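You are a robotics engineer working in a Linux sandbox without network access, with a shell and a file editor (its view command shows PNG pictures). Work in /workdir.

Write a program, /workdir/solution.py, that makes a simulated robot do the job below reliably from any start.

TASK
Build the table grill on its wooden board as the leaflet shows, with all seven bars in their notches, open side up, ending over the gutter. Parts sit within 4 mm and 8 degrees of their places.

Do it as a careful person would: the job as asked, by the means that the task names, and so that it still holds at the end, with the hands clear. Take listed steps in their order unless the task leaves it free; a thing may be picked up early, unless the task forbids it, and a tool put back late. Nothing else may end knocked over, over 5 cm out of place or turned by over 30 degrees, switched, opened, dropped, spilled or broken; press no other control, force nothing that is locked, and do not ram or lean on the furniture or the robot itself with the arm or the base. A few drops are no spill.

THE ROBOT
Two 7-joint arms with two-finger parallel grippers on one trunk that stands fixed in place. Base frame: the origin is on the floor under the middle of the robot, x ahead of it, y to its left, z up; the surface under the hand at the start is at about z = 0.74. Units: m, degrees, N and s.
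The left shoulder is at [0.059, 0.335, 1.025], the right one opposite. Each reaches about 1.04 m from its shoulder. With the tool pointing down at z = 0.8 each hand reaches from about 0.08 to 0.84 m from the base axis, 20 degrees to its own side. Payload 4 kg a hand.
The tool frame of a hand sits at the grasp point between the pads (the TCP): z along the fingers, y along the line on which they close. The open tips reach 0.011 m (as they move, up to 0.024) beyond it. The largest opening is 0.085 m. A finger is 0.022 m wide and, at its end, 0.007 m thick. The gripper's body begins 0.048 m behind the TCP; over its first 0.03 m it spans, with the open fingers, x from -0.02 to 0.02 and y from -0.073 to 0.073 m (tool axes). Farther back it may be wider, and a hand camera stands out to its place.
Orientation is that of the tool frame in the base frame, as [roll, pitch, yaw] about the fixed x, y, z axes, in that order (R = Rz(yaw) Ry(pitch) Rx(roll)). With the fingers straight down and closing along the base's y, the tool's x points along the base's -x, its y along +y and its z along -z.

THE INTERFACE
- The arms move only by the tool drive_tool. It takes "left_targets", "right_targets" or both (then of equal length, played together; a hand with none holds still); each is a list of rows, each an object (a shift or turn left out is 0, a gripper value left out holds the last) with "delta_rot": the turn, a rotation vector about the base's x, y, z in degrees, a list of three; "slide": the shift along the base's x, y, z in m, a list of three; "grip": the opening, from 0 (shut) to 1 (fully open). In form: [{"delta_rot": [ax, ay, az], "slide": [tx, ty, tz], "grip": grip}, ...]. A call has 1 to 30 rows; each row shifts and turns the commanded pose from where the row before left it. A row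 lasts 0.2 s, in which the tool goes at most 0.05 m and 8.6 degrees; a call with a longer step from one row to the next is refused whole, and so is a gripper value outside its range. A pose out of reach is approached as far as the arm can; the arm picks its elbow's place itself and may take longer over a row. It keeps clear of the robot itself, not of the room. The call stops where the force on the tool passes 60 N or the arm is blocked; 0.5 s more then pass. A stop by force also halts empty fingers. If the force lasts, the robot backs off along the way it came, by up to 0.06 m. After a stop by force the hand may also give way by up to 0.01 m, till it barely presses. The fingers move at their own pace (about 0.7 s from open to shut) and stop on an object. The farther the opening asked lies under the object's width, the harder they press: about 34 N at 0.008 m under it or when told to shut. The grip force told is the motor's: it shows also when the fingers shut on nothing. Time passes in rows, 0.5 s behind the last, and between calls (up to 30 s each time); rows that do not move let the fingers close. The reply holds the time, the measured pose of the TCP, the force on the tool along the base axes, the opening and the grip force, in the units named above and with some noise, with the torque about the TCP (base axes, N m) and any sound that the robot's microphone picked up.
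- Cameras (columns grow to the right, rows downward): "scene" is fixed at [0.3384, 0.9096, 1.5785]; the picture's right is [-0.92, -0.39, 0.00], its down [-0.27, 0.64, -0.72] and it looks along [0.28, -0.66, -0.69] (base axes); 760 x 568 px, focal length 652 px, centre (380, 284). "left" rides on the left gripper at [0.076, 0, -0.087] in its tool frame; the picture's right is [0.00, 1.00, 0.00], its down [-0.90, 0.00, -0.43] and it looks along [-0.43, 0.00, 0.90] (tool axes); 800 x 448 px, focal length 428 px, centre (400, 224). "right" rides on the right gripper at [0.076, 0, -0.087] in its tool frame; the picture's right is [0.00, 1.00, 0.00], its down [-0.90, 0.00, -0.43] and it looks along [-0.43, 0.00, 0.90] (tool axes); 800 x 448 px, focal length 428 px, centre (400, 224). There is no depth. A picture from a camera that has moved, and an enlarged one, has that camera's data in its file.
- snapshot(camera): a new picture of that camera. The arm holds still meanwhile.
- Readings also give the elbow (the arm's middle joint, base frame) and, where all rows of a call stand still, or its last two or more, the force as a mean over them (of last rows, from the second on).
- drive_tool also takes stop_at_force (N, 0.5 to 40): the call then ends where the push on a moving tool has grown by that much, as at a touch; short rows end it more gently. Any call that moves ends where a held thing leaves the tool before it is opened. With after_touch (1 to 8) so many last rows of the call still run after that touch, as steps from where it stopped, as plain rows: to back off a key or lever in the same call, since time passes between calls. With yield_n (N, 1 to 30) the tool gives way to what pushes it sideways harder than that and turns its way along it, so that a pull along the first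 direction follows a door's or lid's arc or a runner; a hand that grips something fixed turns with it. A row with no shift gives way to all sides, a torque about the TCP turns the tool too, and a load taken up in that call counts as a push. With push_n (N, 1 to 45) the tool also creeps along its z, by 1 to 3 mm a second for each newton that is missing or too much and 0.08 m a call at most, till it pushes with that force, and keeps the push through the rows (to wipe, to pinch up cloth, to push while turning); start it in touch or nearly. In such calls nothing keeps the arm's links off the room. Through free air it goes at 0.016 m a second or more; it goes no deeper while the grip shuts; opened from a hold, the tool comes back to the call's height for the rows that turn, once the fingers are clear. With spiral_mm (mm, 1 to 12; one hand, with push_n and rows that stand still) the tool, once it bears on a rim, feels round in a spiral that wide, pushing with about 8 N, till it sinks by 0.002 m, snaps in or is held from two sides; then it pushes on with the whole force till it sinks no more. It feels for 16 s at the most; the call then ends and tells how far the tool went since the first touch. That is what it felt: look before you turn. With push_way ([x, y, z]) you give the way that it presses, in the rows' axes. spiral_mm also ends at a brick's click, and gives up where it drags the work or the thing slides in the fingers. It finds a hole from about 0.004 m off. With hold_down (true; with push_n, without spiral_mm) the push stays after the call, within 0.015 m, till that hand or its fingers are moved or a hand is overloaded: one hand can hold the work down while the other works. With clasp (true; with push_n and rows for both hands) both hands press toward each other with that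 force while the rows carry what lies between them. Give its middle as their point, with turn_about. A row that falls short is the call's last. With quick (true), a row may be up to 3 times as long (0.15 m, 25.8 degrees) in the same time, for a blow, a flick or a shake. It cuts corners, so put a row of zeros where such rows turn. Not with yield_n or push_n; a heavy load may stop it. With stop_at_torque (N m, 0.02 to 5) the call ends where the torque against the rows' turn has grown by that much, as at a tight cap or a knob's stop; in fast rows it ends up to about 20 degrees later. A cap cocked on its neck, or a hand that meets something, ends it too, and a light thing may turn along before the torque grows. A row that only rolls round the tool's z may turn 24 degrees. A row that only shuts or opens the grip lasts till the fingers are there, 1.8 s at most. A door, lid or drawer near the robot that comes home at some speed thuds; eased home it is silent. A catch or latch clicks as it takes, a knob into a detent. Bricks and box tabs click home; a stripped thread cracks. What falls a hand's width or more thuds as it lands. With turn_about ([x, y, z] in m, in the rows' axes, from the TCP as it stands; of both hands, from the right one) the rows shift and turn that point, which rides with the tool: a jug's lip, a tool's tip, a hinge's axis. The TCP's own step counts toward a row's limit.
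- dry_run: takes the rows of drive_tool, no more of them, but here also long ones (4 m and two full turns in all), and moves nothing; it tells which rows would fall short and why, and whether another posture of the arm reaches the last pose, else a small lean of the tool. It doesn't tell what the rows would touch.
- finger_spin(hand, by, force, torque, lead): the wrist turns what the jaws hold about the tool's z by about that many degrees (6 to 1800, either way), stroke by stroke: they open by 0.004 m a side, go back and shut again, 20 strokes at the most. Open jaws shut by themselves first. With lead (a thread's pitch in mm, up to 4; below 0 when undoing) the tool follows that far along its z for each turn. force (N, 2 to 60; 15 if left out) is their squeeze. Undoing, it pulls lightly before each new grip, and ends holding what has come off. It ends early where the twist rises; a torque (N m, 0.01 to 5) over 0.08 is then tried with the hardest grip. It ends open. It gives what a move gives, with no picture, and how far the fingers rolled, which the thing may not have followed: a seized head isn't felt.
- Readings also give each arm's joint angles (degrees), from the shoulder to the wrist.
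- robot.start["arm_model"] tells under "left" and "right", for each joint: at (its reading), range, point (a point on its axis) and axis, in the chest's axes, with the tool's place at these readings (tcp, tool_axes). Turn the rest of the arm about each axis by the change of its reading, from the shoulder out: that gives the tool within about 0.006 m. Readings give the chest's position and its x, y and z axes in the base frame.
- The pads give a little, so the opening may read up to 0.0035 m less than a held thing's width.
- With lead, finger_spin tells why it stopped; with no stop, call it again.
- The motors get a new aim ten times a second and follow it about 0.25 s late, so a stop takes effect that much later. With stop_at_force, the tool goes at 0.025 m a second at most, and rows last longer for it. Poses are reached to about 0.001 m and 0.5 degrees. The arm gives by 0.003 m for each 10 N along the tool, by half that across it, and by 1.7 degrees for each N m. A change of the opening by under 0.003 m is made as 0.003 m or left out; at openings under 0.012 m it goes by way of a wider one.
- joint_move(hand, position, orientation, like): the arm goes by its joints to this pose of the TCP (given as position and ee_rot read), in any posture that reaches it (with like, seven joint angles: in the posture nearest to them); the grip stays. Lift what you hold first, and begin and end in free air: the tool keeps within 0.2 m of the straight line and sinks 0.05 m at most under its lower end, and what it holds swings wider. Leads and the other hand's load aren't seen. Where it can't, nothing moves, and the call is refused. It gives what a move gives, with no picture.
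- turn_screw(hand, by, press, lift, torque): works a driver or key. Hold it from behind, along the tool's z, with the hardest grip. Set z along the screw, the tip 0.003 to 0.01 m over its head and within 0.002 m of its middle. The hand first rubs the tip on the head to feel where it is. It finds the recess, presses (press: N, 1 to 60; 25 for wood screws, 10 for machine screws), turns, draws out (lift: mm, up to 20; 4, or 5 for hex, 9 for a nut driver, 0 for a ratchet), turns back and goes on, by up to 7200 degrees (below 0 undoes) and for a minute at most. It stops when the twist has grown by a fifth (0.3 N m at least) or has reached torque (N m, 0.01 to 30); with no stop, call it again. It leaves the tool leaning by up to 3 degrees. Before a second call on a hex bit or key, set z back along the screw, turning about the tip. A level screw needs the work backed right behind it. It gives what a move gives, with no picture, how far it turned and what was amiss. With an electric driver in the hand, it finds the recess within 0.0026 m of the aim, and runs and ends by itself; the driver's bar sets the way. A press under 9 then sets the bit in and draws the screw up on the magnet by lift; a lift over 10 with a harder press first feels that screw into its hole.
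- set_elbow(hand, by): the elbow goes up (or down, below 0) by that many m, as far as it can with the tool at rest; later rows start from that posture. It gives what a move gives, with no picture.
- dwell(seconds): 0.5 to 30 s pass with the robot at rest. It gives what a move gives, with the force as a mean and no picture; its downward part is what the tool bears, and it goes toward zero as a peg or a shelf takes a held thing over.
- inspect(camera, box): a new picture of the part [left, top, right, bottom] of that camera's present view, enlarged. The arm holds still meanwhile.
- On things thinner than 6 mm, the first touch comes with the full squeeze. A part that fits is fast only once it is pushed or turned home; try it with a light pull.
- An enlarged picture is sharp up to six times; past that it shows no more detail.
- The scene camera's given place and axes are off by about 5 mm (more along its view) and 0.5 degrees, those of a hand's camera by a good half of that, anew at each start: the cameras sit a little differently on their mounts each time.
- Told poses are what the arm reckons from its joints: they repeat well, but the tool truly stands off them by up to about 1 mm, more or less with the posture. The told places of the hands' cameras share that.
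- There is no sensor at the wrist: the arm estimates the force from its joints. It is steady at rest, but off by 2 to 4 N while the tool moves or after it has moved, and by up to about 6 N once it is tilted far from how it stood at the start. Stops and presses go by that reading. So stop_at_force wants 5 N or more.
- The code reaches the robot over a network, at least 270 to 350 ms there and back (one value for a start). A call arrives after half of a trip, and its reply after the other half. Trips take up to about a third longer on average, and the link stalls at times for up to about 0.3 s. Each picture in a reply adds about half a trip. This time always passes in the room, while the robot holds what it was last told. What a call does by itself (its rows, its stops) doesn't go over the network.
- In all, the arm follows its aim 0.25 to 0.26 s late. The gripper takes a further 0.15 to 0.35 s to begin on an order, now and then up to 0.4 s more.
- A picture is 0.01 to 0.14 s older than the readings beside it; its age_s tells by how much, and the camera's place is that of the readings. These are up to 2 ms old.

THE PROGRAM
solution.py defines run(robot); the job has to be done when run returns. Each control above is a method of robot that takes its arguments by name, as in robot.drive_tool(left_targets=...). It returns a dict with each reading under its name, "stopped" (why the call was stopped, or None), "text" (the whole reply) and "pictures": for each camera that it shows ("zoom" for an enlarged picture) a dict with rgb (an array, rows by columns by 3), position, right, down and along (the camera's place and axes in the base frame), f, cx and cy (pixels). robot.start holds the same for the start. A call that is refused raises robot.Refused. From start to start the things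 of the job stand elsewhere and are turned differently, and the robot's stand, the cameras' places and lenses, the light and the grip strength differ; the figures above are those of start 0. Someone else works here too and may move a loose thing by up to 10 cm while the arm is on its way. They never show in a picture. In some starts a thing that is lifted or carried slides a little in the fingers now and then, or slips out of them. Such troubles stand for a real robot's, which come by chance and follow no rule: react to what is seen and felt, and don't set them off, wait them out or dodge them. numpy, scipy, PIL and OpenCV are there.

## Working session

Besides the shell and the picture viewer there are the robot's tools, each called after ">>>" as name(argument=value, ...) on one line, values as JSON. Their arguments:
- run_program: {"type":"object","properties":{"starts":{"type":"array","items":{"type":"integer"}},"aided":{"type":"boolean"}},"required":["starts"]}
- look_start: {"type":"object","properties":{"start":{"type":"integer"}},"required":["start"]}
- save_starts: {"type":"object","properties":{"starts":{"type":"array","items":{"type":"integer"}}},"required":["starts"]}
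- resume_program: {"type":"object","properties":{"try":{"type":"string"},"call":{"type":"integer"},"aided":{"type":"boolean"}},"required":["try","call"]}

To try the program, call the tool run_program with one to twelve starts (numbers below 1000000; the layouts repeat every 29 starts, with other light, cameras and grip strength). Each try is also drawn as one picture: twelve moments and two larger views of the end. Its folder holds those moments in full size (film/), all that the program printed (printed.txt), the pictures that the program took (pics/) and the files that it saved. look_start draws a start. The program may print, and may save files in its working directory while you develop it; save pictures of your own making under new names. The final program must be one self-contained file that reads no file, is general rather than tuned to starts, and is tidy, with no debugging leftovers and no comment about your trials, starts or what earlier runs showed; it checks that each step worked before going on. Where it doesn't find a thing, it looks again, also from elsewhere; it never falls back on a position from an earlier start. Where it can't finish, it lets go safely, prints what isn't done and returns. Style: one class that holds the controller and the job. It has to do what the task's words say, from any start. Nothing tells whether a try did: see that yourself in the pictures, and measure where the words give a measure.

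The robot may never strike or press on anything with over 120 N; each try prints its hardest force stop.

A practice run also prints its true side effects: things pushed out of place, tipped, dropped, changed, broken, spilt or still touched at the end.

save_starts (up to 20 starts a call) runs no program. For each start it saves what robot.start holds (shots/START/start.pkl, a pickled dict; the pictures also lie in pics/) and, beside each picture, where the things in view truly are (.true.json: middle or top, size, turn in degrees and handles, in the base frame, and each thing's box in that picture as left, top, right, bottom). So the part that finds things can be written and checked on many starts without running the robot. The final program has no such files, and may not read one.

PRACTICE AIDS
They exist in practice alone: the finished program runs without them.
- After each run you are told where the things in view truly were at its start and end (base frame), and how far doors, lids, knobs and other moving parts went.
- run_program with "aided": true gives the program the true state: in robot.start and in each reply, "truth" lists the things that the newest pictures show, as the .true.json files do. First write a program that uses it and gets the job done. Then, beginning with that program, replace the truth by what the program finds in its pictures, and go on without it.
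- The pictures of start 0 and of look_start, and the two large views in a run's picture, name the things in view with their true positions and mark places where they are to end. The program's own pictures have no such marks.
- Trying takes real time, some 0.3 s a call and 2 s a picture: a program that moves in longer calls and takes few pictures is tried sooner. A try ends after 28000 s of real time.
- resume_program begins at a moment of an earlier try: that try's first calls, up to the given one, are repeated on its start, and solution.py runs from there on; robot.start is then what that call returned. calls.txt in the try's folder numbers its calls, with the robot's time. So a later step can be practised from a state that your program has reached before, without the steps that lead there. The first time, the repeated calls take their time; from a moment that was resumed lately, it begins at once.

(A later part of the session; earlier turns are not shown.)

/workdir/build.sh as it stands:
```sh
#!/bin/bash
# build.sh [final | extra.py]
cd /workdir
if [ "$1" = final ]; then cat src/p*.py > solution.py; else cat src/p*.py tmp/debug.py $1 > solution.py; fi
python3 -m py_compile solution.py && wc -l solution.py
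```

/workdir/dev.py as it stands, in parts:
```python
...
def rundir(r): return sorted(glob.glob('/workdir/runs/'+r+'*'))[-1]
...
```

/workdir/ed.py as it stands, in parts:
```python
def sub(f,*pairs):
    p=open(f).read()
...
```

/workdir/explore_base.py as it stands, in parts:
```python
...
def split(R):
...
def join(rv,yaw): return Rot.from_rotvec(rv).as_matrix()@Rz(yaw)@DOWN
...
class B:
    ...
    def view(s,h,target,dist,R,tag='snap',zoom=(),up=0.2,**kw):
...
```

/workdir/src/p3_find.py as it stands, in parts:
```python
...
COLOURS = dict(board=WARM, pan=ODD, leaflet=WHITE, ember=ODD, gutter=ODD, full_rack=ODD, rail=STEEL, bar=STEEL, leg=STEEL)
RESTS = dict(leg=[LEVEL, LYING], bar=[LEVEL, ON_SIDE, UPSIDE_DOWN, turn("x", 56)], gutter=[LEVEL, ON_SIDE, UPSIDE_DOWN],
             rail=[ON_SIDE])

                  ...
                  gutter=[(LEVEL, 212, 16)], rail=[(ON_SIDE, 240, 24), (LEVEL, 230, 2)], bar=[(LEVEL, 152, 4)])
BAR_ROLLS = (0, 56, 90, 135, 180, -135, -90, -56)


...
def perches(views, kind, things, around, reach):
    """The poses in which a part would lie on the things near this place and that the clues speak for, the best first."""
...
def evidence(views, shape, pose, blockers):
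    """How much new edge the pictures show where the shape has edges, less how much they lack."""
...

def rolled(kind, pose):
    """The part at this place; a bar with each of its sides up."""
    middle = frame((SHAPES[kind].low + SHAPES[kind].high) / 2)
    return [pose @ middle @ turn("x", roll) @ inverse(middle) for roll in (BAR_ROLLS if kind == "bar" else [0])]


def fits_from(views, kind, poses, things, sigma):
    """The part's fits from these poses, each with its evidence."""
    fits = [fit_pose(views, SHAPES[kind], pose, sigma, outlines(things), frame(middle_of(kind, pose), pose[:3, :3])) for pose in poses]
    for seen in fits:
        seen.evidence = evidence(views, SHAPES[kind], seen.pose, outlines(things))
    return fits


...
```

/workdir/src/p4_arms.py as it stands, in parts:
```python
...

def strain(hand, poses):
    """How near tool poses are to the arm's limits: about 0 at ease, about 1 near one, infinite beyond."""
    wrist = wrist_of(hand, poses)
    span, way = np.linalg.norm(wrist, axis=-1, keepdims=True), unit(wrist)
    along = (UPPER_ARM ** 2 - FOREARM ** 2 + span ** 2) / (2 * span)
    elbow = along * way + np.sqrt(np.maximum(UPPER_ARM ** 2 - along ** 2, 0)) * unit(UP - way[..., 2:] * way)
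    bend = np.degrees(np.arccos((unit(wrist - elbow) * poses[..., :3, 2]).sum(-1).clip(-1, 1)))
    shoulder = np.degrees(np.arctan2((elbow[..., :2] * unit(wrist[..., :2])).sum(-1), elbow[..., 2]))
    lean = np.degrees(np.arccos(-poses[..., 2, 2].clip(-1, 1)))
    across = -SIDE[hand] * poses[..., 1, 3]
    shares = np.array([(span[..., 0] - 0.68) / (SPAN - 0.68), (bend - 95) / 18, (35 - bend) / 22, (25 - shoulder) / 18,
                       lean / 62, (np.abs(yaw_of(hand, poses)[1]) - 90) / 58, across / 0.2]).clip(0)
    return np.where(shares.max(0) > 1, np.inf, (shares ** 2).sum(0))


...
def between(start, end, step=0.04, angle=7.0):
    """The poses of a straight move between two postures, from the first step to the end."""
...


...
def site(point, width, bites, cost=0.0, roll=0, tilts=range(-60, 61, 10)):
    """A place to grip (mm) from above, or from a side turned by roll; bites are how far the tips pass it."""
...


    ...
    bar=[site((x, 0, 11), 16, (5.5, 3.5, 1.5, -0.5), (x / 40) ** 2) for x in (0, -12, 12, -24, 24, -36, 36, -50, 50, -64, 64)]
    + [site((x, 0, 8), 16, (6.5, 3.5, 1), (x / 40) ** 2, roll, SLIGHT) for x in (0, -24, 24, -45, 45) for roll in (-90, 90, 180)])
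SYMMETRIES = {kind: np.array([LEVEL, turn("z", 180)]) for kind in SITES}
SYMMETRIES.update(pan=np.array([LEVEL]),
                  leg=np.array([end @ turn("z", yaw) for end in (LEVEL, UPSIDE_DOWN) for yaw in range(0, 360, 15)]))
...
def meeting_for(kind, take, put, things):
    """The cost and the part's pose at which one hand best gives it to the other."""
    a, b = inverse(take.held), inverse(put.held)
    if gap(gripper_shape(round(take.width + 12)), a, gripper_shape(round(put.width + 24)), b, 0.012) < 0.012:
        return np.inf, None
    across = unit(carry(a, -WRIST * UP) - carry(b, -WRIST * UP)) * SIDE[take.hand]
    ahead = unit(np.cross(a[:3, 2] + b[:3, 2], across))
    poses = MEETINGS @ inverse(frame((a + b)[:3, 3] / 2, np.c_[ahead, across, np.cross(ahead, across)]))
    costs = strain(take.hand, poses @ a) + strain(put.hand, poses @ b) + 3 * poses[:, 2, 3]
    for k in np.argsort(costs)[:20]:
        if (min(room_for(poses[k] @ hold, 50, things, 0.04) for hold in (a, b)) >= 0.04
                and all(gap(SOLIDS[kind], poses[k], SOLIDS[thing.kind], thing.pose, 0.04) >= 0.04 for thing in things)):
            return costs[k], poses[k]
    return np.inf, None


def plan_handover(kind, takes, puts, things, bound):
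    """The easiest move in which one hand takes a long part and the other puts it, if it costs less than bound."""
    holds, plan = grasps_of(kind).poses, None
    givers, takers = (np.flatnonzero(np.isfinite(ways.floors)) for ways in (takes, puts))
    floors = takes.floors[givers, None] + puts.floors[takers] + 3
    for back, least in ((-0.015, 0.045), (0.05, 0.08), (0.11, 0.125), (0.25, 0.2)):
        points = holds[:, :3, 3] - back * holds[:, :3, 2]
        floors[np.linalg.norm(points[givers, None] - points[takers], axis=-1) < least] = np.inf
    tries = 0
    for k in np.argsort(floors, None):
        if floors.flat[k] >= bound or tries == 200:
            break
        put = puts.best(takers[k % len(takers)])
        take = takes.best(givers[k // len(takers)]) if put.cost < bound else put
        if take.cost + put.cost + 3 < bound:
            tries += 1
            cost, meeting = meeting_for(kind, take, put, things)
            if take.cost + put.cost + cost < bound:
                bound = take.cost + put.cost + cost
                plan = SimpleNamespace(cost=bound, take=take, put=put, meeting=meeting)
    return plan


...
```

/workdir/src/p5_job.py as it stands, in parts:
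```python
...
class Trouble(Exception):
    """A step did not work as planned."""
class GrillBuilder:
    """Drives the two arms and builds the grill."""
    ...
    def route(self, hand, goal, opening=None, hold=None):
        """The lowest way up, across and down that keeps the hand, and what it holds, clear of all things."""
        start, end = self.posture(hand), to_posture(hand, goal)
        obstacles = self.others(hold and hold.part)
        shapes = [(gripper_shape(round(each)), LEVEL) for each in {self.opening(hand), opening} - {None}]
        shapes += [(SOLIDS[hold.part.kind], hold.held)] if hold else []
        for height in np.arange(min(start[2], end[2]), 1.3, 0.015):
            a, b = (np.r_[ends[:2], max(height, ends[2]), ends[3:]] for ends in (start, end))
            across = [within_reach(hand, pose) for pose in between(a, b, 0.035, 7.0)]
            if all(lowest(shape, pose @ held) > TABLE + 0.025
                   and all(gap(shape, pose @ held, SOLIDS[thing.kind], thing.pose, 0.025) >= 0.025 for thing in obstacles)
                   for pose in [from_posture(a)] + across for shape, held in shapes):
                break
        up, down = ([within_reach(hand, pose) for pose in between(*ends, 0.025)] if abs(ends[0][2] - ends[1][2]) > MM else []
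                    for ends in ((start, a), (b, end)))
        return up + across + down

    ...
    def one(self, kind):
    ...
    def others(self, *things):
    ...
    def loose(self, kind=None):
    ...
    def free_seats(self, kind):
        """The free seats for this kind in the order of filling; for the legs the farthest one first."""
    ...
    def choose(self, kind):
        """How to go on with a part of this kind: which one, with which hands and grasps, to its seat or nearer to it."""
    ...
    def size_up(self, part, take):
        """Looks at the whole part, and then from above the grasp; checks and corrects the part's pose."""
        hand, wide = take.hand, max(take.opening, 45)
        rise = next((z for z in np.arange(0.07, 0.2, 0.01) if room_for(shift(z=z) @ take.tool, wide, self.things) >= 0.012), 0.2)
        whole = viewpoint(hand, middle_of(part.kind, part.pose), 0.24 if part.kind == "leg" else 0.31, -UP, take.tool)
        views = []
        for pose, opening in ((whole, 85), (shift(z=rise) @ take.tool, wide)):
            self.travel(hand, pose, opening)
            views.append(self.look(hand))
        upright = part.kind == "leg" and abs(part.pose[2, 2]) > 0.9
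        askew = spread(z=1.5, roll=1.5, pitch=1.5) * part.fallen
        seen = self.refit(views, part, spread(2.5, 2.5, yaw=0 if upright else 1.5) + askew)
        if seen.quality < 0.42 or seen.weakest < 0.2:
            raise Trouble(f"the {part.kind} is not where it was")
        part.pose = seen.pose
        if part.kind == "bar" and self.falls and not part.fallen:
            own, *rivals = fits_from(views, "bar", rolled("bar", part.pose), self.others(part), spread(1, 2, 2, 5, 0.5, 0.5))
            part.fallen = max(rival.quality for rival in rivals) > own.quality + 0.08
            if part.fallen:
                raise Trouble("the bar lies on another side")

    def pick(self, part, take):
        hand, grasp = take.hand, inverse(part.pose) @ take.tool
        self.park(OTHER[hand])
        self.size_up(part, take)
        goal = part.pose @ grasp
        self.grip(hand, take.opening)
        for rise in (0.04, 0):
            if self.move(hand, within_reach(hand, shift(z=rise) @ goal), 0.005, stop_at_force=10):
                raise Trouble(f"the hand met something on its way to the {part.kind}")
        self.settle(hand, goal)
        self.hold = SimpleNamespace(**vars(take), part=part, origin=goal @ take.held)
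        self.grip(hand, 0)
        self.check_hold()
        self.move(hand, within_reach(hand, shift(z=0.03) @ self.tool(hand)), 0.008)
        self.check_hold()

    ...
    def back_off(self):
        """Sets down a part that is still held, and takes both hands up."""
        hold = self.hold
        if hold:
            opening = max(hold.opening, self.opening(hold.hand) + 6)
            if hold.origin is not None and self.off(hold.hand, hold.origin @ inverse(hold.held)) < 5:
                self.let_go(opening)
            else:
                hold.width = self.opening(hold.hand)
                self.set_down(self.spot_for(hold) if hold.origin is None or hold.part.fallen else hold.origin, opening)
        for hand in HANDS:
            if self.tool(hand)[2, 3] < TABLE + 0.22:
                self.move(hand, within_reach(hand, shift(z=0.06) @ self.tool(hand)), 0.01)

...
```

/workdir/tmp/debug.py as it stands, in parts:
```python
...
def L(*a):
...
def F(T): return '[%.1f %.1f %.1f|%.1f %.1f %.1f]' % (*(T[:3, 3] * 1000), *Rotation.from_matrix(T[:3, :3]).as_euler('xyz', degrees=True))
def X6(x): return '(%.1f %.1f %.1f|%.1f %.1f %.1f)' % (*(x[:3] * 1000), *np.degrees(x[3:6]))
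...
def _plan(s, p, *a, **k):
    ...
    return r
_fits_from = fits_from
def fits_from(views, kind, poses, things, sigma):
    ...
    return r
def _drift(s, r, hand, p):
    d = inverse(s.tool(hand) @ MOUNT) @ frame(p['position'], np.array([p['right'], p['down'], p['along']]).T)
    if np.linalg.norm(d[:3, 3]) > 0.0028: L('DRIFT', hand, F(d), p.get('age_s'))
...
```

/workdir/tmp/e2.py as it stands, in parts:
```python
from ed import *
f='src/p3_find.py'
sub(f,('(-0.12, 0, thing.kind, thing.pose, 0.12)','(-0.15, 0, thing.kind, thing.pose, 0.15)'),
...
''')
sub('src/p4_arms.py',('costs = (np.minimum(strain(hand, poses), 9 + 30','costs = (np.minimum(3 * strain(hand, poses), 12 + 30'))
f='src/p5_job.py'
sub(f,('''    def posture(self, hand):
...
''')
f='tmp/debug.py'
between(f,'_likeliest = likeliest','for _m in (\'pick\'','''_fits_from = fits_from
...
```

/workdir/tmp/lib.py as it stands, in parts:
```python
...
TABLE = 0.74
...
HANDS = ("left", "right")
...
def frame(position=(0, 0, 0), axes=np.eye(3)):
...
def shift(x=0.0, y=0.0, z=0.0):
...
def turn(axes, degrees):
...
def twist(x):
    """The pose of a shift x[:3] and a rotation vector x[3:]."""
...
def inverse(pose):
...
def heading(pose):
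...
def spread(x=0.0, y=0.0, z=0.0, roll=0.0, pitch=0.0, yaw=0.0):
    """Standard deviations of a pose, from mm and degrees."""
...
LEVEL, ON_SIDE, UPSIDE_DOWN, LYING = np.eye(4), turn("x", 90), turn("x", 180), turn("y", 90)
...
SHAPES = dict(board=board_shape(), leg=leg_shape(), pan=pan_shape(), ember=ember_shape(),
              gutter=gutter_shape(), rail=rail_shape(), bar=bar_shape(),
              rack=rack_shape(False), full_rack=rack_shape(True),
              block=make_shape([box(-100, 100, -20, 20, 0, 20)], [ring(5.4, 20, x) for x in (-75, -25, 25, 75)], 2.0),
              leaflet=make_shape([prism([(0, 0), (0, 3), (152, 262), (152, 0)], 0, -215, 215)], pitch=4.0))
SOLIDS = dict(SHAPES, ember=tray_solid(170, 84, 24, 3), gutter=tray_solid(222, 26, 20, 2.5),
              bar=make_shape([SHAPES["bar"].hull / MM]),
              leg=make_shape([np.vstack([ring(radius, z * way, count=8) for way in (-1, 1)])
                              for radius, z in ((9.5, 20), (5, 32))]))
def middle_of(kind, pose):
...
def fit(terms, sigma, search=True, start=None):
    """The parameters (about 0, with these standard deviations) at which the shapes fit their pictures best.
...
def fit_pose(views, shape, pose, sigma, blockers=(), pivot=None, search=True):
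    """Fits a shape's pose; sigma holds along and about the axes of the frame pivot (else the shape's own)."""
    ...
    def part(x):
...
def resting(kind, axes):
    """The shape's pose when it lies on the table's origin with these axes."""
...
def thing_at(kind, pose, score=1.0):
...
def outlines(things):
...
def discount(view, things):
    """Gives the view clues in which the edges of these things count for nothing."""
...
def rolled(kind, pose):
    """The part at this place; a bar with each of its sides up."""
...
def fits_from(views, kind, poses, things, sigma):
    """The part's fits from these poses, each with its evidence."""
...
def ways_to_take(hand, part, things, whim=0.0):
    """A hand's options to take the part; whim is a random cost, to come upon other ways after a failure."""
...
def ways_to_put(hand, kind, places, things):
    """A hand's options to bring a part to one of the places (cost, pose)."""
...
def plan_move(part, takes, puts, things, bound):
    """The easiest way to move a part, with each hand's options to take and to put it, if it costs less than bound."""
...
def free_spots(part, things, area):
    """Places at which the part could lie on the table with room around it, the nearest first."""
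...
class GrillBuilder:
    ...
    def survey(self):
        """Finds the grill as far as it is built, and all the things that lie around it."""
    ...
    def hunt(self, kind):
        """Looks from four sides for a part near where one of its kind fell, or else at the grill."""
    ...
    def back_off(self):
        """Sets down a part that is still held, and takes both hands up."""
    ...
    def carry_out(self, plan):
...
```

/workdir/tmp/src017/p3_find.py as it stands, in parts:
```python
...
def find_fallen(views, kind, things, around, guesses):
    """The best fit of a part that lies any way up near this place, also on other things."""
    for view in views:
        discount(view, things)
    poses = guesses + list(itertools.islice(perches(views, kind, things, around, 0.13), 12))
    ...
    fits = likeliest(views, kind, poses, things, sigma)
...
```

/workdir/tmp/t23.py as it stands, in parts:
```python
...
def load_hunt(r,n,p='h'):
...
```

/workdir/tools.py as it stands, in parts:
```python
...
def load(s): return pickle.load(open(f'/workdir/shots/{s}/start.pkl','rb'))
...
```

View /workdir/tmp/m1.png

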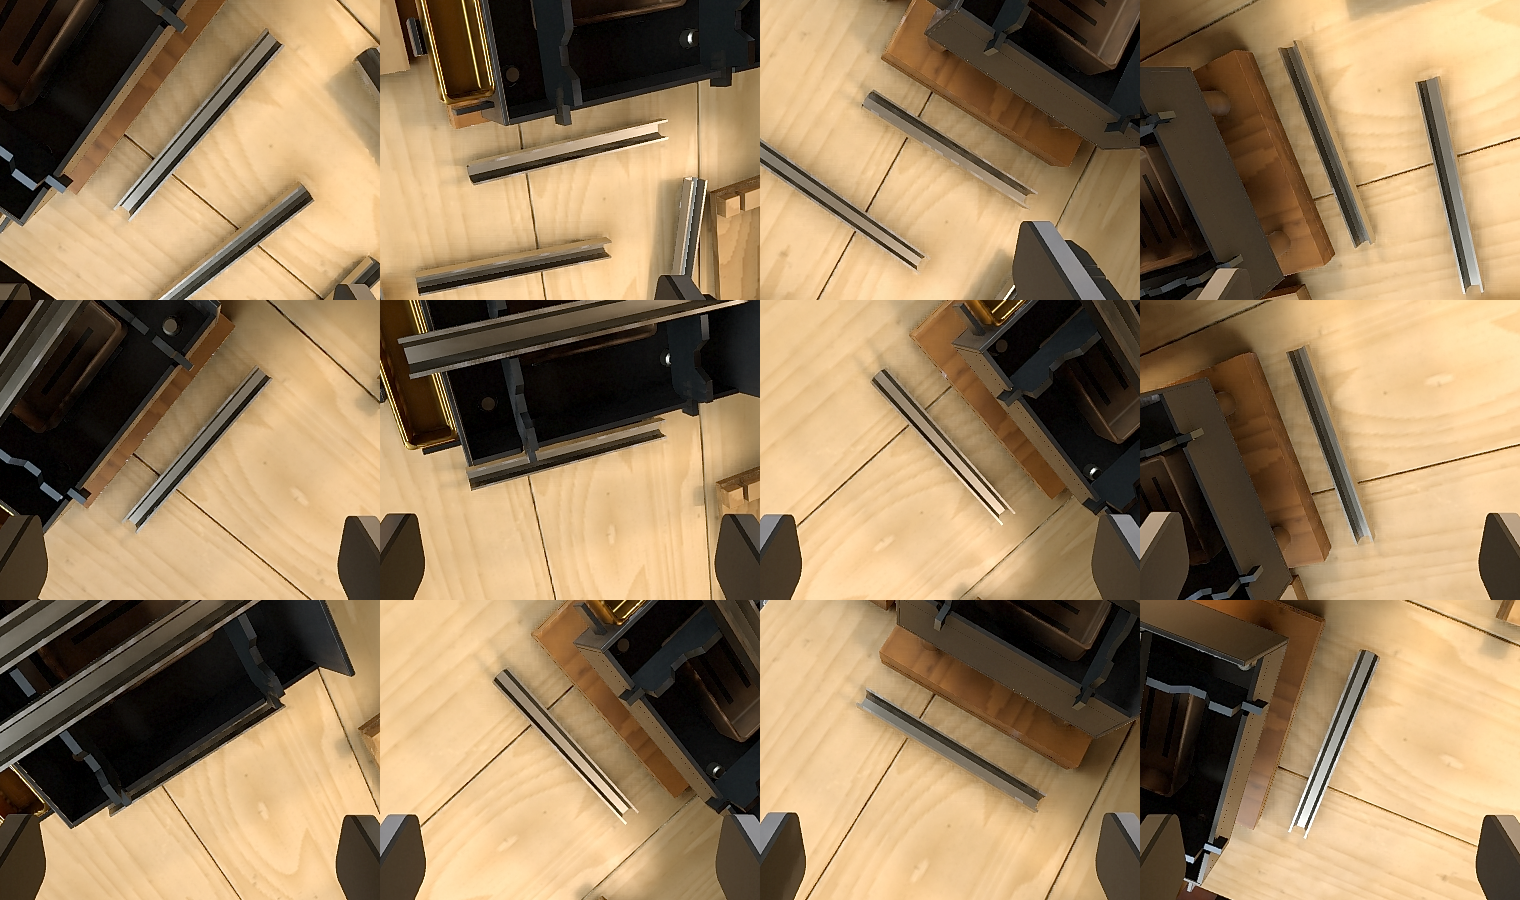

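```bash
cd /workdir && cat > tmp/t33.py <<'E'
from t23 import *
for a in sys.argv[1:]:
    r,n=a.split(':'); H=load_hunt(r,int(n)); V=H.views
    for v in V: discount(v,H.things)
    p=H.result.pose; m=middle_of('bar',p); base=shift(m[0],m[1])@turn('z',heading(p))
    rolls=(0,56,90,180,-90,-56); poses=[]
    for ro in rolls:
        q=resting('bar',turn('x',ro)); q=shift(y=-middle_of('bar',q)[1])@q; poses.append(base@q)
    out=[]
    for ro,q in zip(rolls,poses):
        s=fit_pose(V,SHAPES['bar'],q,spread(3,3,0.7,1,0.3,2),outlines(H.things),frame(middle_of('bar',q),base[:3,:3]))
        out.append('%d:%.2f/%.2f'%(ro,s.quality,s.weakest))
    f=fits_from(V,'bar',rolled('bar',p),H.things,spread(3,3,3,8,2,2))
    print(a,' '.join(out),'| free',' '.join('%.0f:%.2f/%.2f'%(Rot.from_matrix((inverse(base)@s.pose)[:3,:3]).as_euler('xyz',degrees=True)[0],s.quality,s.weakest) for s in sorted(f,key=lambda s:-s.quality-s.weakest)[:3]),flush=True)
E
cd /workdir; (./py tmp/t33.py 018_start41:64 018_start41:90 018_start41:91 018_start41:92 018_start33:67 > tmp/o1.txt 2>&1 & ./py tmp/t33.py 018_start33:79 018_start33:97 018_start37:75 018_start37:83 018_start37:58 > tmp/o2.txt 2>&1; wait); cat tmp/o1.txt tmp/o2.txt
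```

```text
018_start41:64 0:0.62/0.57 56:0.53/0.42 90:0.53/0.39 180:0.51/0.31 -90:0.52/0.39 -56:0.47/0.37 | free -0:0.62/0.57 -1:0.61/0.56 160:0.64/0.38
018_start41:90 0:0.60/0.51 56:0.61/0.47 90:0.62/0.42 180:0.58/0.45 -90:0.58/0.44 -56:0.62/0.42 | free 0:0.60/0.55 170:0.68/0.47 60:0.61/0.51
018_start41:91 0:0.58/0.50 56:0.61/0.50 90:0.63/0.43 180:0.58/0.37 -90:0.53/0.41 -56:0.55/0.48 | free -15:0.64/0.58 29:0.62/0.51 -101:0.60/0.47
018_start41:92 0:0.65/0.62 56:0.53/0.31 90:0.56/0.29 180:0.54/0.22 -90:0.55/0.31 -56:0.57/0.25 | free -0:0.65/0.61 135:0.65/0.38 81:0.59/0.33
018_start33:67 0:0.60/0.53 56:0.45/0.36 90:0.52/0.35 180:0.48/0.31 -90:0.47/0.39 -56:0.51/0.32 | free -1:0.61/0.54 -92:0.50/0.40 -54:0.50/0.38
018_start33:79 0:0.43/0.25 56:0.47/0.40 90:0.52/0.48 180:0.73/0.68 -90:0.42/0.35 -56:0.50/0.32 | free -180:0.73/0.68 -124:0.63/0.56 123:0.58/0.51
018_start33:97 0:0.41/0.20 56:0.49/0.36 90:0.54/0.48 180:0.75/0.68 -90:0.47/0.43 -56:0.54/0.36 | free -179:0.75/0.68 -123:0.64/0.56 123:0.61/0.54
018_start37:75 0:0.50/0.43 56:0.50/0.21 90:0.68/0.60 180:0.58/0.52 -90:0.54/0.49 -56:0.78/0.73 | free -57:0.77/0.72 81:0.72/0.59 89:0.70/0.60
018_start37:83 0:0.49/0.38 56:0.51/0.29 90:0.66/0.48 180:0.63/0.49 -90:0.52/0.44 -56:0.83/0.80 | free -57:0.82/0.80 -162:0.68/0.61 -161:0.66/0.61
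018_start37:58 0:0.14/0.00 56:0.15/0.00 90:0.13/0.00 180:0.14/0.00 -90:0.14/0.00 -56:0.14/0.00 | free 0:0.68/0.64 -102:0.61/0.45 105:0.62/0.43
```

```bash
cd /workdir && cat > tmp/t34.py <<'E'
from t23 import *
def align(view, things):
    terms = [(view, SHAPES[t.kind], lambda x, t=t: inverse(view.eye @ twist(x)) @ t.pose, outlines([o for o in things if o is not t])) for t in things if t.kind!='leaflet']
    x=fit(terms, spread(1,1,1,.35,.35,.35), True); view.eye=view.eye@twist(x); return x
for a in sys.argv[1:]:
    r,n=a.split(':'); H=load_hunt(r,int(n)); V=H.views; t=time.process_time()
    print(a,' '.join(X6(align(v,H.things)) for v in V),'%.1f'%(time.process_time()-t))
    p=H.result.pose; m=middle_of('bar',p); base=shift(m[0],m[1])@turn('z',heading(p))
    rolls=(0,56,90,180,-90,-56); poses=[]
    for ro in rolls:
        q=resting('bar',turn('x',ro)); q=shift(y=-middle_of('bar',q)[1])@q; poses.append(base@q)
    out=[]
    for ro,q in zip(rolls,poses):
        s=fit_pose(V,SHAPES['bar'],q,spread(3,3,0.7,1,0.3,2),outlines(H.things),frame(middle_of('bar',q),base[:3,:3]))
        out.append('%d:%.2f/%.2f'%(ro,s.quality,s.weakest))
    print('   ',' '.join(out),flush=True)
E
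cd /workdir; (./py tmp/t34.py 018_start41:64 018_start41:90 018_start41:91 018_start41:92  > tmp/o1.txt 2>&1 & ./py tmp/t34.py 018_start33:67 018_start33:79 018_start37:75 018_start37:83  > tmp/o2.txt 2>&1; wait); cat tmp/o1.txt tmp/o2.txt
```

```text
018_start41:64 (-0.7 2.2 0.3|0.3 0.2 -0.1) (-1.8 0.7 1.7|0.1 0.4 0.1) (-2.1 -0.4 0.5|0.0 0.3 -0.1) (0.7 2.2 0.6|0.4 -0.0 -0.2) 1.9
    0:0.62/0.55 56:0.51/0.41 90:0.53/0.41 180:0.55/0.38 -90:0.51/0.41 -56:0.50/0.39
018_start41:90 (-0.7 1.2 0.4|0.2 0.1 -0.2) (-0.9 1.2 0.9|0.0 0.2 0.1) (-1.5 0.4 0.4|0.1 0.1 -0.0) (1.1 0.7 -0.4|0.2 0.0 -0.1) 2.2
    0:0.62/0.54 56:0.61/0.45 90:0.61/0.42 180:0.61/0.41 -90:0.60/0.43 -56:0.56/0.43
018_start41:91 (0.5 1.8 0.6|0.2 0.2 -0.1) (-1.5 1.0 0.6|0.1 0.1 -0.1) (-1.3 1.3 0.0|-0.1 0.2 -0.1) (0.9 1.2 -0.1|0.1 0.1 -0.2) 2.1
    0:0.64/0.55 56:0.62/0.50 90:0.56/0.43 180:0.59/0.32 -90:0.58/0.40 -56:0.53/0.48
018_start41:92 (-0.3 0.9 0.8|0.2 0.0 -0.3) (-1.1 0.5 0.6|0.2 0.1 0.0) (-1.0 0.9 0.1|0.1 0.2 -0.2) (0.7 0.8 0.3|0.1 0.0 -0.2) 2.1
    0:0.66/0.62 56:0.53/0.30 90:0.56/0.28 180:0.56/0.24 -90:0.55/0.31 -56:0.58/0.25
018_start33:67 (-0.1 1.0 -0.7|0.2 0.1 -0.1) (-0.8 -0.5 -0.1|-0.1 0.2 -0.0) (-0.1 -0.9 0.3|-0.0 0.2 -0.0) (-0.6 0.4 -0.2|0.1 0.1 -0.2) 1.7
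    0:0.61/0.53 56:0.47/0.35 90:0.53/0.34 180:0.48/0.31 -90:0.47/0.38 -56:0.51/0.38
018_start33:79 (0.7 0.4 -0.1|0.1 -0.0 0.0) (0.2 -0.0 -0.4|0.0 0.1 0.1) (-0.4 0.1 0.9|-0.1 -0.6 0.3) (1.7 -0.1 0.8|-0.1 -0.3 -0.0) 1.1
    0:0.43/0.19 56:0.49/0.39 90:0.50/0.44 180:0.69/0.57 -90:0.46/0.32 -56:0.51/0.29
018_start37:75 (0.0 0.0 0.0|0.0 0.1 0.1) (-0.2 0.1 0.3|-0.0 -0.1 0.2) (0.2 -0.2 0.2|-0.1 -0.1 -0.3) (0.6 -2.5 0.6|-0.5 -0.1 0.1) 0.7
    0:0.50/0.43 56:0.49/0.21 90:0.68/0.60 180:0.59/0.53 -90:0.53/0.48 -56:0.77/0.73
018_start37:83 (0.2 -0.4 -0.2|0.4 0.2 -0.1) (-0.5 -0.3 0.1|0.2 -0.5 -0.3) (1.7 0.3 -0.4|-0.1 0.1 -0.0) (0.1 0.1 0.6|-0.2 0.1 0.4) 0.6
    0:0.47/0.20 56:0.48/0.38 90:0.52/0.33 180:0.54/0.31 -90:0.47/0.39 -56:0.64/0.40
```

```bash
cd /workdir && ./lg 018 33 1517 1620 400 | grep -v "held \[" | cut -c1-330 | head -44; ls runs/018_start33/s*.pkl runs/018_start37/s*.pkl | tr '\n' ' '
```

```text
1517.6 drive r [539 -250 961|179.9 -1.3 119.9] n15 err (0.8 -0.2 -0.7|-0.1 -0.2 -0.1) w 85.1 F [1.5 1. 0. ] q [ -2 29 -16 85 7 67 105] 
1517.6 HUNT#101 bar ev 1612 q 0.76 w 0.71 [570.5 -305.8 755.5|-179.3 0.2 7.7] TRUE(-2 33 0 h-1) around [ 570.47 -305.64 740. ] cpu 10.9
1517.6 PICK
1517.6 PARK
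1552.7 drive r [580.2 -305.7 948.1|179.9 -13.7 0] n18 err (-1 0 -0.4|-0.1 -0.3 0) w 85.1 F [ 0.8 1. -0.4] q [13 25 15 96 -8 46 4] 
1555.5 drive r [554.2 -308.8 839.1|-179 20.6 7.9] n5 err (-0.5 -0.7 -0.5|0.2 0.5 -0.1) w 45.2 F [2. 1.2 0.2] 
1555.5 fit#102 bar q 0.68 w 0.49 (0.5 -0.3 0.4|-0.3 -0.4 0) [570.9 -306 755.9|-179.7 -0.2 7.7] TRUE(-3 33 0 h-1)
1557.7 drive r [554.3 -308.6 839.4|-179.1 20.5 7.9] w 36 F [2.1 1.2 0.2] 
1559.9 drive r [554.9 -307.6 810|-179.5 20 7.7] n6 err (-0.2 0.6 0.1|0.1 0.2 -0.2) w 36 F [2. 1.5 0. ] 10 
1562.7 drive r [555 -308.5 769.4|-179.7 19.7 8.1] n9 err (-0.1 -0.3 -0.5|0 -0.1 0.3) w 36 F [0.7 0.1 1.1] 10 q [ 8 57 11 72 -7 72 10] 
1564.3 drive r [554.9 -308.4 769.7|-179.7 19.6 8.1] w 15.8 F [0.6 0. 1.8] 
1566.1 drive r [554.8 -308.4 799.6|-179.7 19.7 8.1] n4 err (-0.1 0 -0.1|0 0.1 0) w 15.8 F [ 1.5 -0.6 -1.6] 
1566.1 HAND_OVER
1569.6 drive r [437.3 -23 940.8|-179.8 -50.7 59.6] n12 err (0.6 0 0.3|0.2 0.1 -0.2) w 15.8 F [0.8 1.4 1.4] q [-28 42 -71 134 -31 -19 73] 
1575.4 drive r [437.4 -23.3 940|-179.7 -50.6 59.6] w 15.8 F [1.7 1.7 0.9] 
1578.5 drive l [498.4 81.8 1019.6|-179.1 59.4 60.7] n10 err (-0.6 -0.3 -0.2|0.1 0.2 0.1) w 45.2 F [0.9 0. 1.4] q [ 13 45 21 74 -60 106 -46] 
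1578.5 fit#103 bar q 0.77 w 0.65 (0.1 -0.1 0.3|0.5 -0.6 0) [447 -6.8 950.2|178.6 70 -121.1] TRUE(-1 0 1 h-1)
1581.4 drive l [481.3 53.8 998.6|-179.2 59.5 61.1] n2 err (-0.6 0.4 0.1|0.4 -0.3 0.2) w 40.3 F [ 1.6 -0.4 1.3] 
1584.2 drive l [464.8 22.8 978.7|-179 60.4 61.1] n9 err (0.3 -0.6 0.2|-0.4 0.2 0) w 40.3 F [0.4 0.5 1.7] 8 q [ 19 46 20 84 -63 97 -42] 
1585.4 drive l [464.9 22.9 978.9|-179.1 60.3 61.1] n1 err (0.1 -0.5 0.2|0.1 -0.1 0.1) w 40.3 F [0.5 0.5 1.7] 
1587 drive l [464.7 23 978.8|-179 60.3 61.1] w 15.8 F [-0.6 1. 1.6] 
1588.4 drive r [437.5 -23.5 940.1|179.9 -51 59.9] w 30 F [0.1 1.5 1.2] 
1591 drive r [410.6 -70.6 983.3|179.9 -51 59.8] n8 err (0.5 -0.1 -0.9|0 0 -0.1) w 30 F [1. 2.4 1.9] 
1591 PARK
1599.7 drive r [577.6 -297.1 1153.2|-163.9 22.9 -83.6] n22 err (-1.2 -0.6 1.2|0.3 -0.1 0.1) w 85.1 F [1.1 1.1 0.6] q [-43 28 -55 68 0 78 -92] 
1599.7 PLACE
1605.4 drive l [617.5 -47.7 932.6|-179.7 -49.8 0.1] n23 err (0 1.5 -0.6|0.2 0.2 0.1) w 15.8 F [3.6 0.7 3.2] q [ 81 50 54 95 -5 14 -48] 
1610.3 drive l [617.5 -47.9 933|-179.7 -49.8 0.1] w 15.8 F [3.2 0.7 3.3] 
1610.3 fit#104 bar held q 0.61 w 0.56 base 0.71 (0.1 0 0.9|0.1 -1.2 0.1) TRUE(-0 1 1 h0)
1615.4 drive l [616.1 -48.6 895.3|179.5 -51.3 0.7] n8 err (0.2 0.1 -0.1|0 0.1 0.2) w 15.8 F [ 3.2 -0.3 3.2] 10 
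1615.4 fit#105 bar held q 0.65 w 0.60 base 0.70 (0.2 0 0.1|0 -0.1 -0.1) TRUE(0 0 0 h-1)
runs/018_start33/s01.pkl runs/018_start33/s02.pkl runs/018_start33/s03.pkl runs/018_start33/s04.pkl runs/018_start33/s05.pkl runs/018_start33/s06.pkl runs/018_start33/s07.pkl runs/018_start33/s08.pkl runs/018_start33/s09.pkl runs/018_start33/s10.pkl runs/018_start33/s11.pkl runs/018_start37/s01.pkl runs/018_start37/s02.pkl runs/018_start37/s03.pkl runs/018_start37/s04.pkl runs/018_start37/s05.pkl runs/018_start37/s06.pkl runs/018_start37/s07.pkl runs/018_start37/s08.pkl runs/018_start37/s09.pkl runs/018_start37/s10.pkl 
```

```bash
cd /workdir && cat > tmp/e3.py <<'E'
from ed import *
f='src/p3_find.py'
between(f,'def rolled(kind, pose):','def fits_from(','')
p=open(f).read(); i=p.index('def fits_from('); open(f,'w').write(p[:i]+'''def bar_side(views, pose, things):
    """The fit of a bar at this place with the side up that suits the pictures best; a near tie goes to the open side."""
    middle, centre = middle_of("bar", pose), shift(z=-0.008)
    if middle[2] < TABLE + 0.014 and abs(pose[2, 0]) < 0.03:
        pivot, sigma = frame(middle) @ turn("z", heading(pose)), spread(3, 3, 0.7, 1, 0.3, 2)
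        poses = [shift(z=-middle[2]) @ pivot @ resting("bar", axes @ centre) for axes in RESTS["bar"]]
    else:
        pivot, sigma = frame(middle, pose[:3, :3]), spread(3, 3, 3, 8, 2, 2)
        poses = [pivot @ turn("x", roll) @ centre for roll in range(0, 360, 45)]
    fits = [fit_pose(views, SHAPES["bar"], each, sigma, outlines(things), pivot) for each in poses]
    return max(fits, key=lambda seen: seen.quality + seen.weakest + 0.12 * (seen.pose[2, 2] > 0.98))


def find_fallen(views, kind, things, around, guesses):
    """The pose of a part that lies any way up near this place, also on other things, if there is one."""
    for view in views:
        discount(view, things)
    shape, blockers = SHAPES[kind], outlines(things)
    sigma = spread(3, 3, 3, *dict(leg=(5, 5, 0), pan=(2, 2, 2), ember=(3, 2, 2)).get(kind, (8, 2, 2)))
    fits = [fit_pose(views, shape, pose, sigma, blockers, frame(middle_of(kind, pose), pose[:3, :3]))
            for pose in guesses + list(itertools.islice(perches(views, kind, things, around, 0.13), 12))]
    fits.sort(key=lambda seen: -evidence(views, shape, seen.pose, blockers))
    fits = [bar_side(views, seen.pose, things) if kind == "bar" else fit_pose(views, shape, seen.pose, sigma / 2, blockers)
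            for seen in fits[:2]]
    for seen in fits:
        seen.evidence = evidence(views, shape, seen.pose, blockers)
    return max(fits, key=lambda seen: seen.evidence)
''')
sub(f,('BAR_ROLLS = (0, 56, 90, 135, 180, -135, -90, -56)\n',''),
('''RESTS = dict(leg=[LEVEL, LYING], bar=[LEVEL, ON_SIDE, UPSIDE_DOWN, turn("x", 56)], gutter=[LEVEL, ON_SIDE, UPSIDE_DOWN],
             rail=[ON_SIDE])''','''RESTS = dict(leg=[LEVEL, LYING], bar=[turn("x", roll) for roll in (0, 56.3, 90, 180, -90, -56.3)], rail=[ON_SIDE])'''),
('"""The pose of a part that lies any way up near this place, also on other things, if there is one."""','"""The best fit of a part that lies any way up near this place, also on other things."""'))
f='src/p4_arms.py'
sub(f,('''for roll in (-90, 90, 180)])
SYMM''','''for roll in (-90, 90, 180)]
    + [site((x, 2 * way, 8), 20, (4.4,), 0.5 + (x / 40) ** 2, 56.3 * way, (0,)) for x in (0, -24, 24, -45, 45) for way in (-1, 1)])
SYMM'''),
('def strain(hand, poses):','def strain(hand, poses, steepest=62):'),('lean / 62,','lean / steepest,'),
('strain(take.hand, poses @ a) + strain(put.hand, poses @ b)','strain(take.hand, poses @ a, 95) + strain(put.hand, poses @ b, 95)'),
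('''    floors = takes.floors[givers, None] + puts.floors[takers] + 3
''','''    floors = takes.floors[givers, None] + puts.floors[takers] + 3
'''))
f='src/p5_job.py'
between(f,'        if part.kind == "bar" and self.falls','    def pick(','''        if part.kind == "bar" and self.falls and not part.fallen:
            part.fallen = bar_side(views, part.pose, self.others(part)).pose[:3, 2] @ part.pose[:3, 2] < 0.9
            if part.fallen:
                raise Trouble("the bar lies on another side")

''')
sub(f,('''        shapes += [(SOLIDS[hold.part.kind], hold.held)] if hold else []
''','''        if hold:
            solid = SOLIDS[hold.part.kind]
            shapes += [(solid, hold.held @ shift(0.8 * way * solid.high[0], 0, -0.01)) for way in (-1, 1)]
'''),
('''"""The lowest way up, across and down that keeps the hand, and what it holds, clear of all things."""''',
'''"""The lowest way up, across and down that keeps the hand clear of all things.

        What it holds is kept clear as well, wherever along its length the fingers have caught it.
        """'''))
f='tmp/debug.py'
between(f,'_fits_from = fits_from','def _drift','''_bar_side = bar_side
def bar_side(views, pose, things):
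    _quiet.append(1); r = _bar_side(views, pose, things); _quiet.pop()
    if len(views) == 2:
        L('RIVAL', F(r.pose), '%.2f %.2f' % (r.quality, r.weakest))
    return r
''')
E
PYTHONPATH=. python3 tmp/e3.py && cat > tmp/t35.py <<'E'
from dev import *
def world(r,n):
    S=pickle.load(open(rundir(r)+'/s%02d.pkl'%n,'rb')); b=GrillBuilder(SimpleNamespace(start={})); b.things=S['things']; b.area=S['area']; return b
def show(b):
    t=time.process_time()
    try:
        p=b.choose('bar'); s='%s%s%s %.1f'%('F' if p.seat is None else '',p.take.hand[0],'='+p.put.hand[0] if p.meeting is not None else '',p.cost)
        if p.meeting is not None: s+=' lean %d/%d'%tuple(np.degrees(np.arccos(-(p.meeting@inverse(w.held))[2,2])) for w in (p.take,p.put))
    except Trouble: s='NONE'
    return s+' (%.0fs)'%(time.process_time()-t)
if __name__=='__main__':
  for a in sys.argv[1:]:
    r,n=a.split(':'); b=world(r,int(n)); bars=b.loose('bar'); part=[t for t in bars if t.fallen][0]; b.things=b.others(*[t for t in bars if t is not part])
    m=middle_of('bar',part.pose); h=heading(part.pose)
    print(a,'seat',b.free_seats('bar')[0],m.round(2))
    for x,y,yaw in ((m[0],m[1],h),(.45,-.3,80),(.8,-.45,30),(.55,.45,0)):
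        out=[]
        for k in (1,2,3,5):
            part.pose=shift(x,y)@turn('z',yaw)@resting('bar',RESTS['bar'][k]@shift(z=-.008)); out.append(show(b))
        print('  %.2f %.2f'%(x,y),' | '.join(out),flush=True)
E
(timeout 550 ./py tmp/t35.py 018_start33:6 > tmp/o1.txt 2>&1 & timeout 550 ./py tmp/t35.py 018_start37:5 > tmp/o2.txt 2>&1; wait); cat tmp/o1.txt tmp/o2.txt
```

```text
018_start33:6 seat 6 [ 0.57 -0.31  0.75]
  0.57 -0.31 r=l 6.5 lean 13/46 (1s) | r=l 5.6 lean 56/35 (5s) | r=l 6.8 lean 81/89 (2s) | r=l 5.6 lean 26/30 (4s)
  0.45 -0.30 r=l 6.6 lean 13/46 (1s) | r=l 5.8 lean 56/35 (4s) | r=l 7.0 lean 81/89 (2s) | r=l 5.7 lean 26/30 (4s)
  0.80 -0.45 Fr 2.7 (7s) | r=l 6.0 lean 59/34 (5s) | r=l 6.8 lean 88/82 (3s) | Fr 2.6 (7s)
  0.55 0.45 l=r 5.6 lean 26/30 (4s) | l=r 5.1 lean 44/45 (6s) | l=r 6.5 lean 89/81 (2s) | l=r 6.6 lean 39/21 (1s)
018_start37:5 seat 6 [ 0.55 -0.46  0.75]
  0.55 -0.46 r=l 6.1 lean 26/32 (3s) | r=l 6.1 lean 42/47 (5s) | r=l 7.2 lean 77/84 (11s) | r=l 6.7 lean 13/46 (4s)
  0.45 -0.30 r=l 6.6 lean 26/32 (4s) | r=l 6.4 lean 55/35 (5s) | r=l 7.3 lean 77/84 (12s) | r=l 6.2 lean 26/32 (3s)
  0.80 -0.45 r=l 8.5 lean 25/35 (8s) | r=l 6.6 lean 60/37 (5s) | r=l 7.2 lean 68/75 (11s) | r=l 8.5 lean 40/21 (8s)
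  0.55 0.45 l=r 5.7 lean 26/32 (1s) | l=r 5.1 lean 44/45 (5s) | l=r 6.8 lean 90/89 (1s) | l=r 6.6 lean 39/21 (1s)
```

```bash
cd /workdir && cat > tmp/flip.py <<'E'
def _to(b, part, k):
    things = b.others(part); there = thing_at('bar', shift(*part.pose[:2, 3]) @ resting('bar', RESTS['bar'][k]))
    takes = [ways_to_take(h, part, things) for h in HANDS]; best = None
    for spot in itertools.islice(free_spots(there, things, b.area), 5):
        best = plan_move(part, takes, [ways_to_put(h, 'bar', [(0, spot)], things) for h in HANDS], things, best.cost if best else 20) or best
    if not best: raise Trouble('no plan')
    best.seat = None; b.cpu = 0; _plan(b, best); b.carry_out(best)
def _roll(p): return Rotation.from_matrix(p.pose[:3, :3]).as_euler('xyz', degrees=True)[0]
def TEST(b):
    b.survey(); rng = np.random.default_rng(int(time.time() * 1000) % 100000)
    for k in rng.permutation([1, 2, 3, 5]):
        part = min(b.loose('bar'), key=lambda t: abs(t.pose[0, 3] - .55) + rng.random() * .1 + (t.pose[2, 2] < .9))
        for goal in (k, 0):
            try: _to(b, part, goal); ok = 'ok'
            except (Trouble, b.robot.Refused) as e: ok = 'FAILED ' + str(e)[:60]; b.back_off()
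            part.fallen = True
            b.things = b.others(part); b.falls['bar'] = middle_of('bar', part.pose); n = len(b.things); b.hunt('bar')
            if len(b.things) == n: print('lost'); b.survey(); break
            part = b.things[-1]; print('%.0f' % b.state['clock'], 'goal', goal, ok, 'roll %.0f' % _roll(part))
E
./build.sh tmp/flip.py
```

```text
1931 solution.py
```

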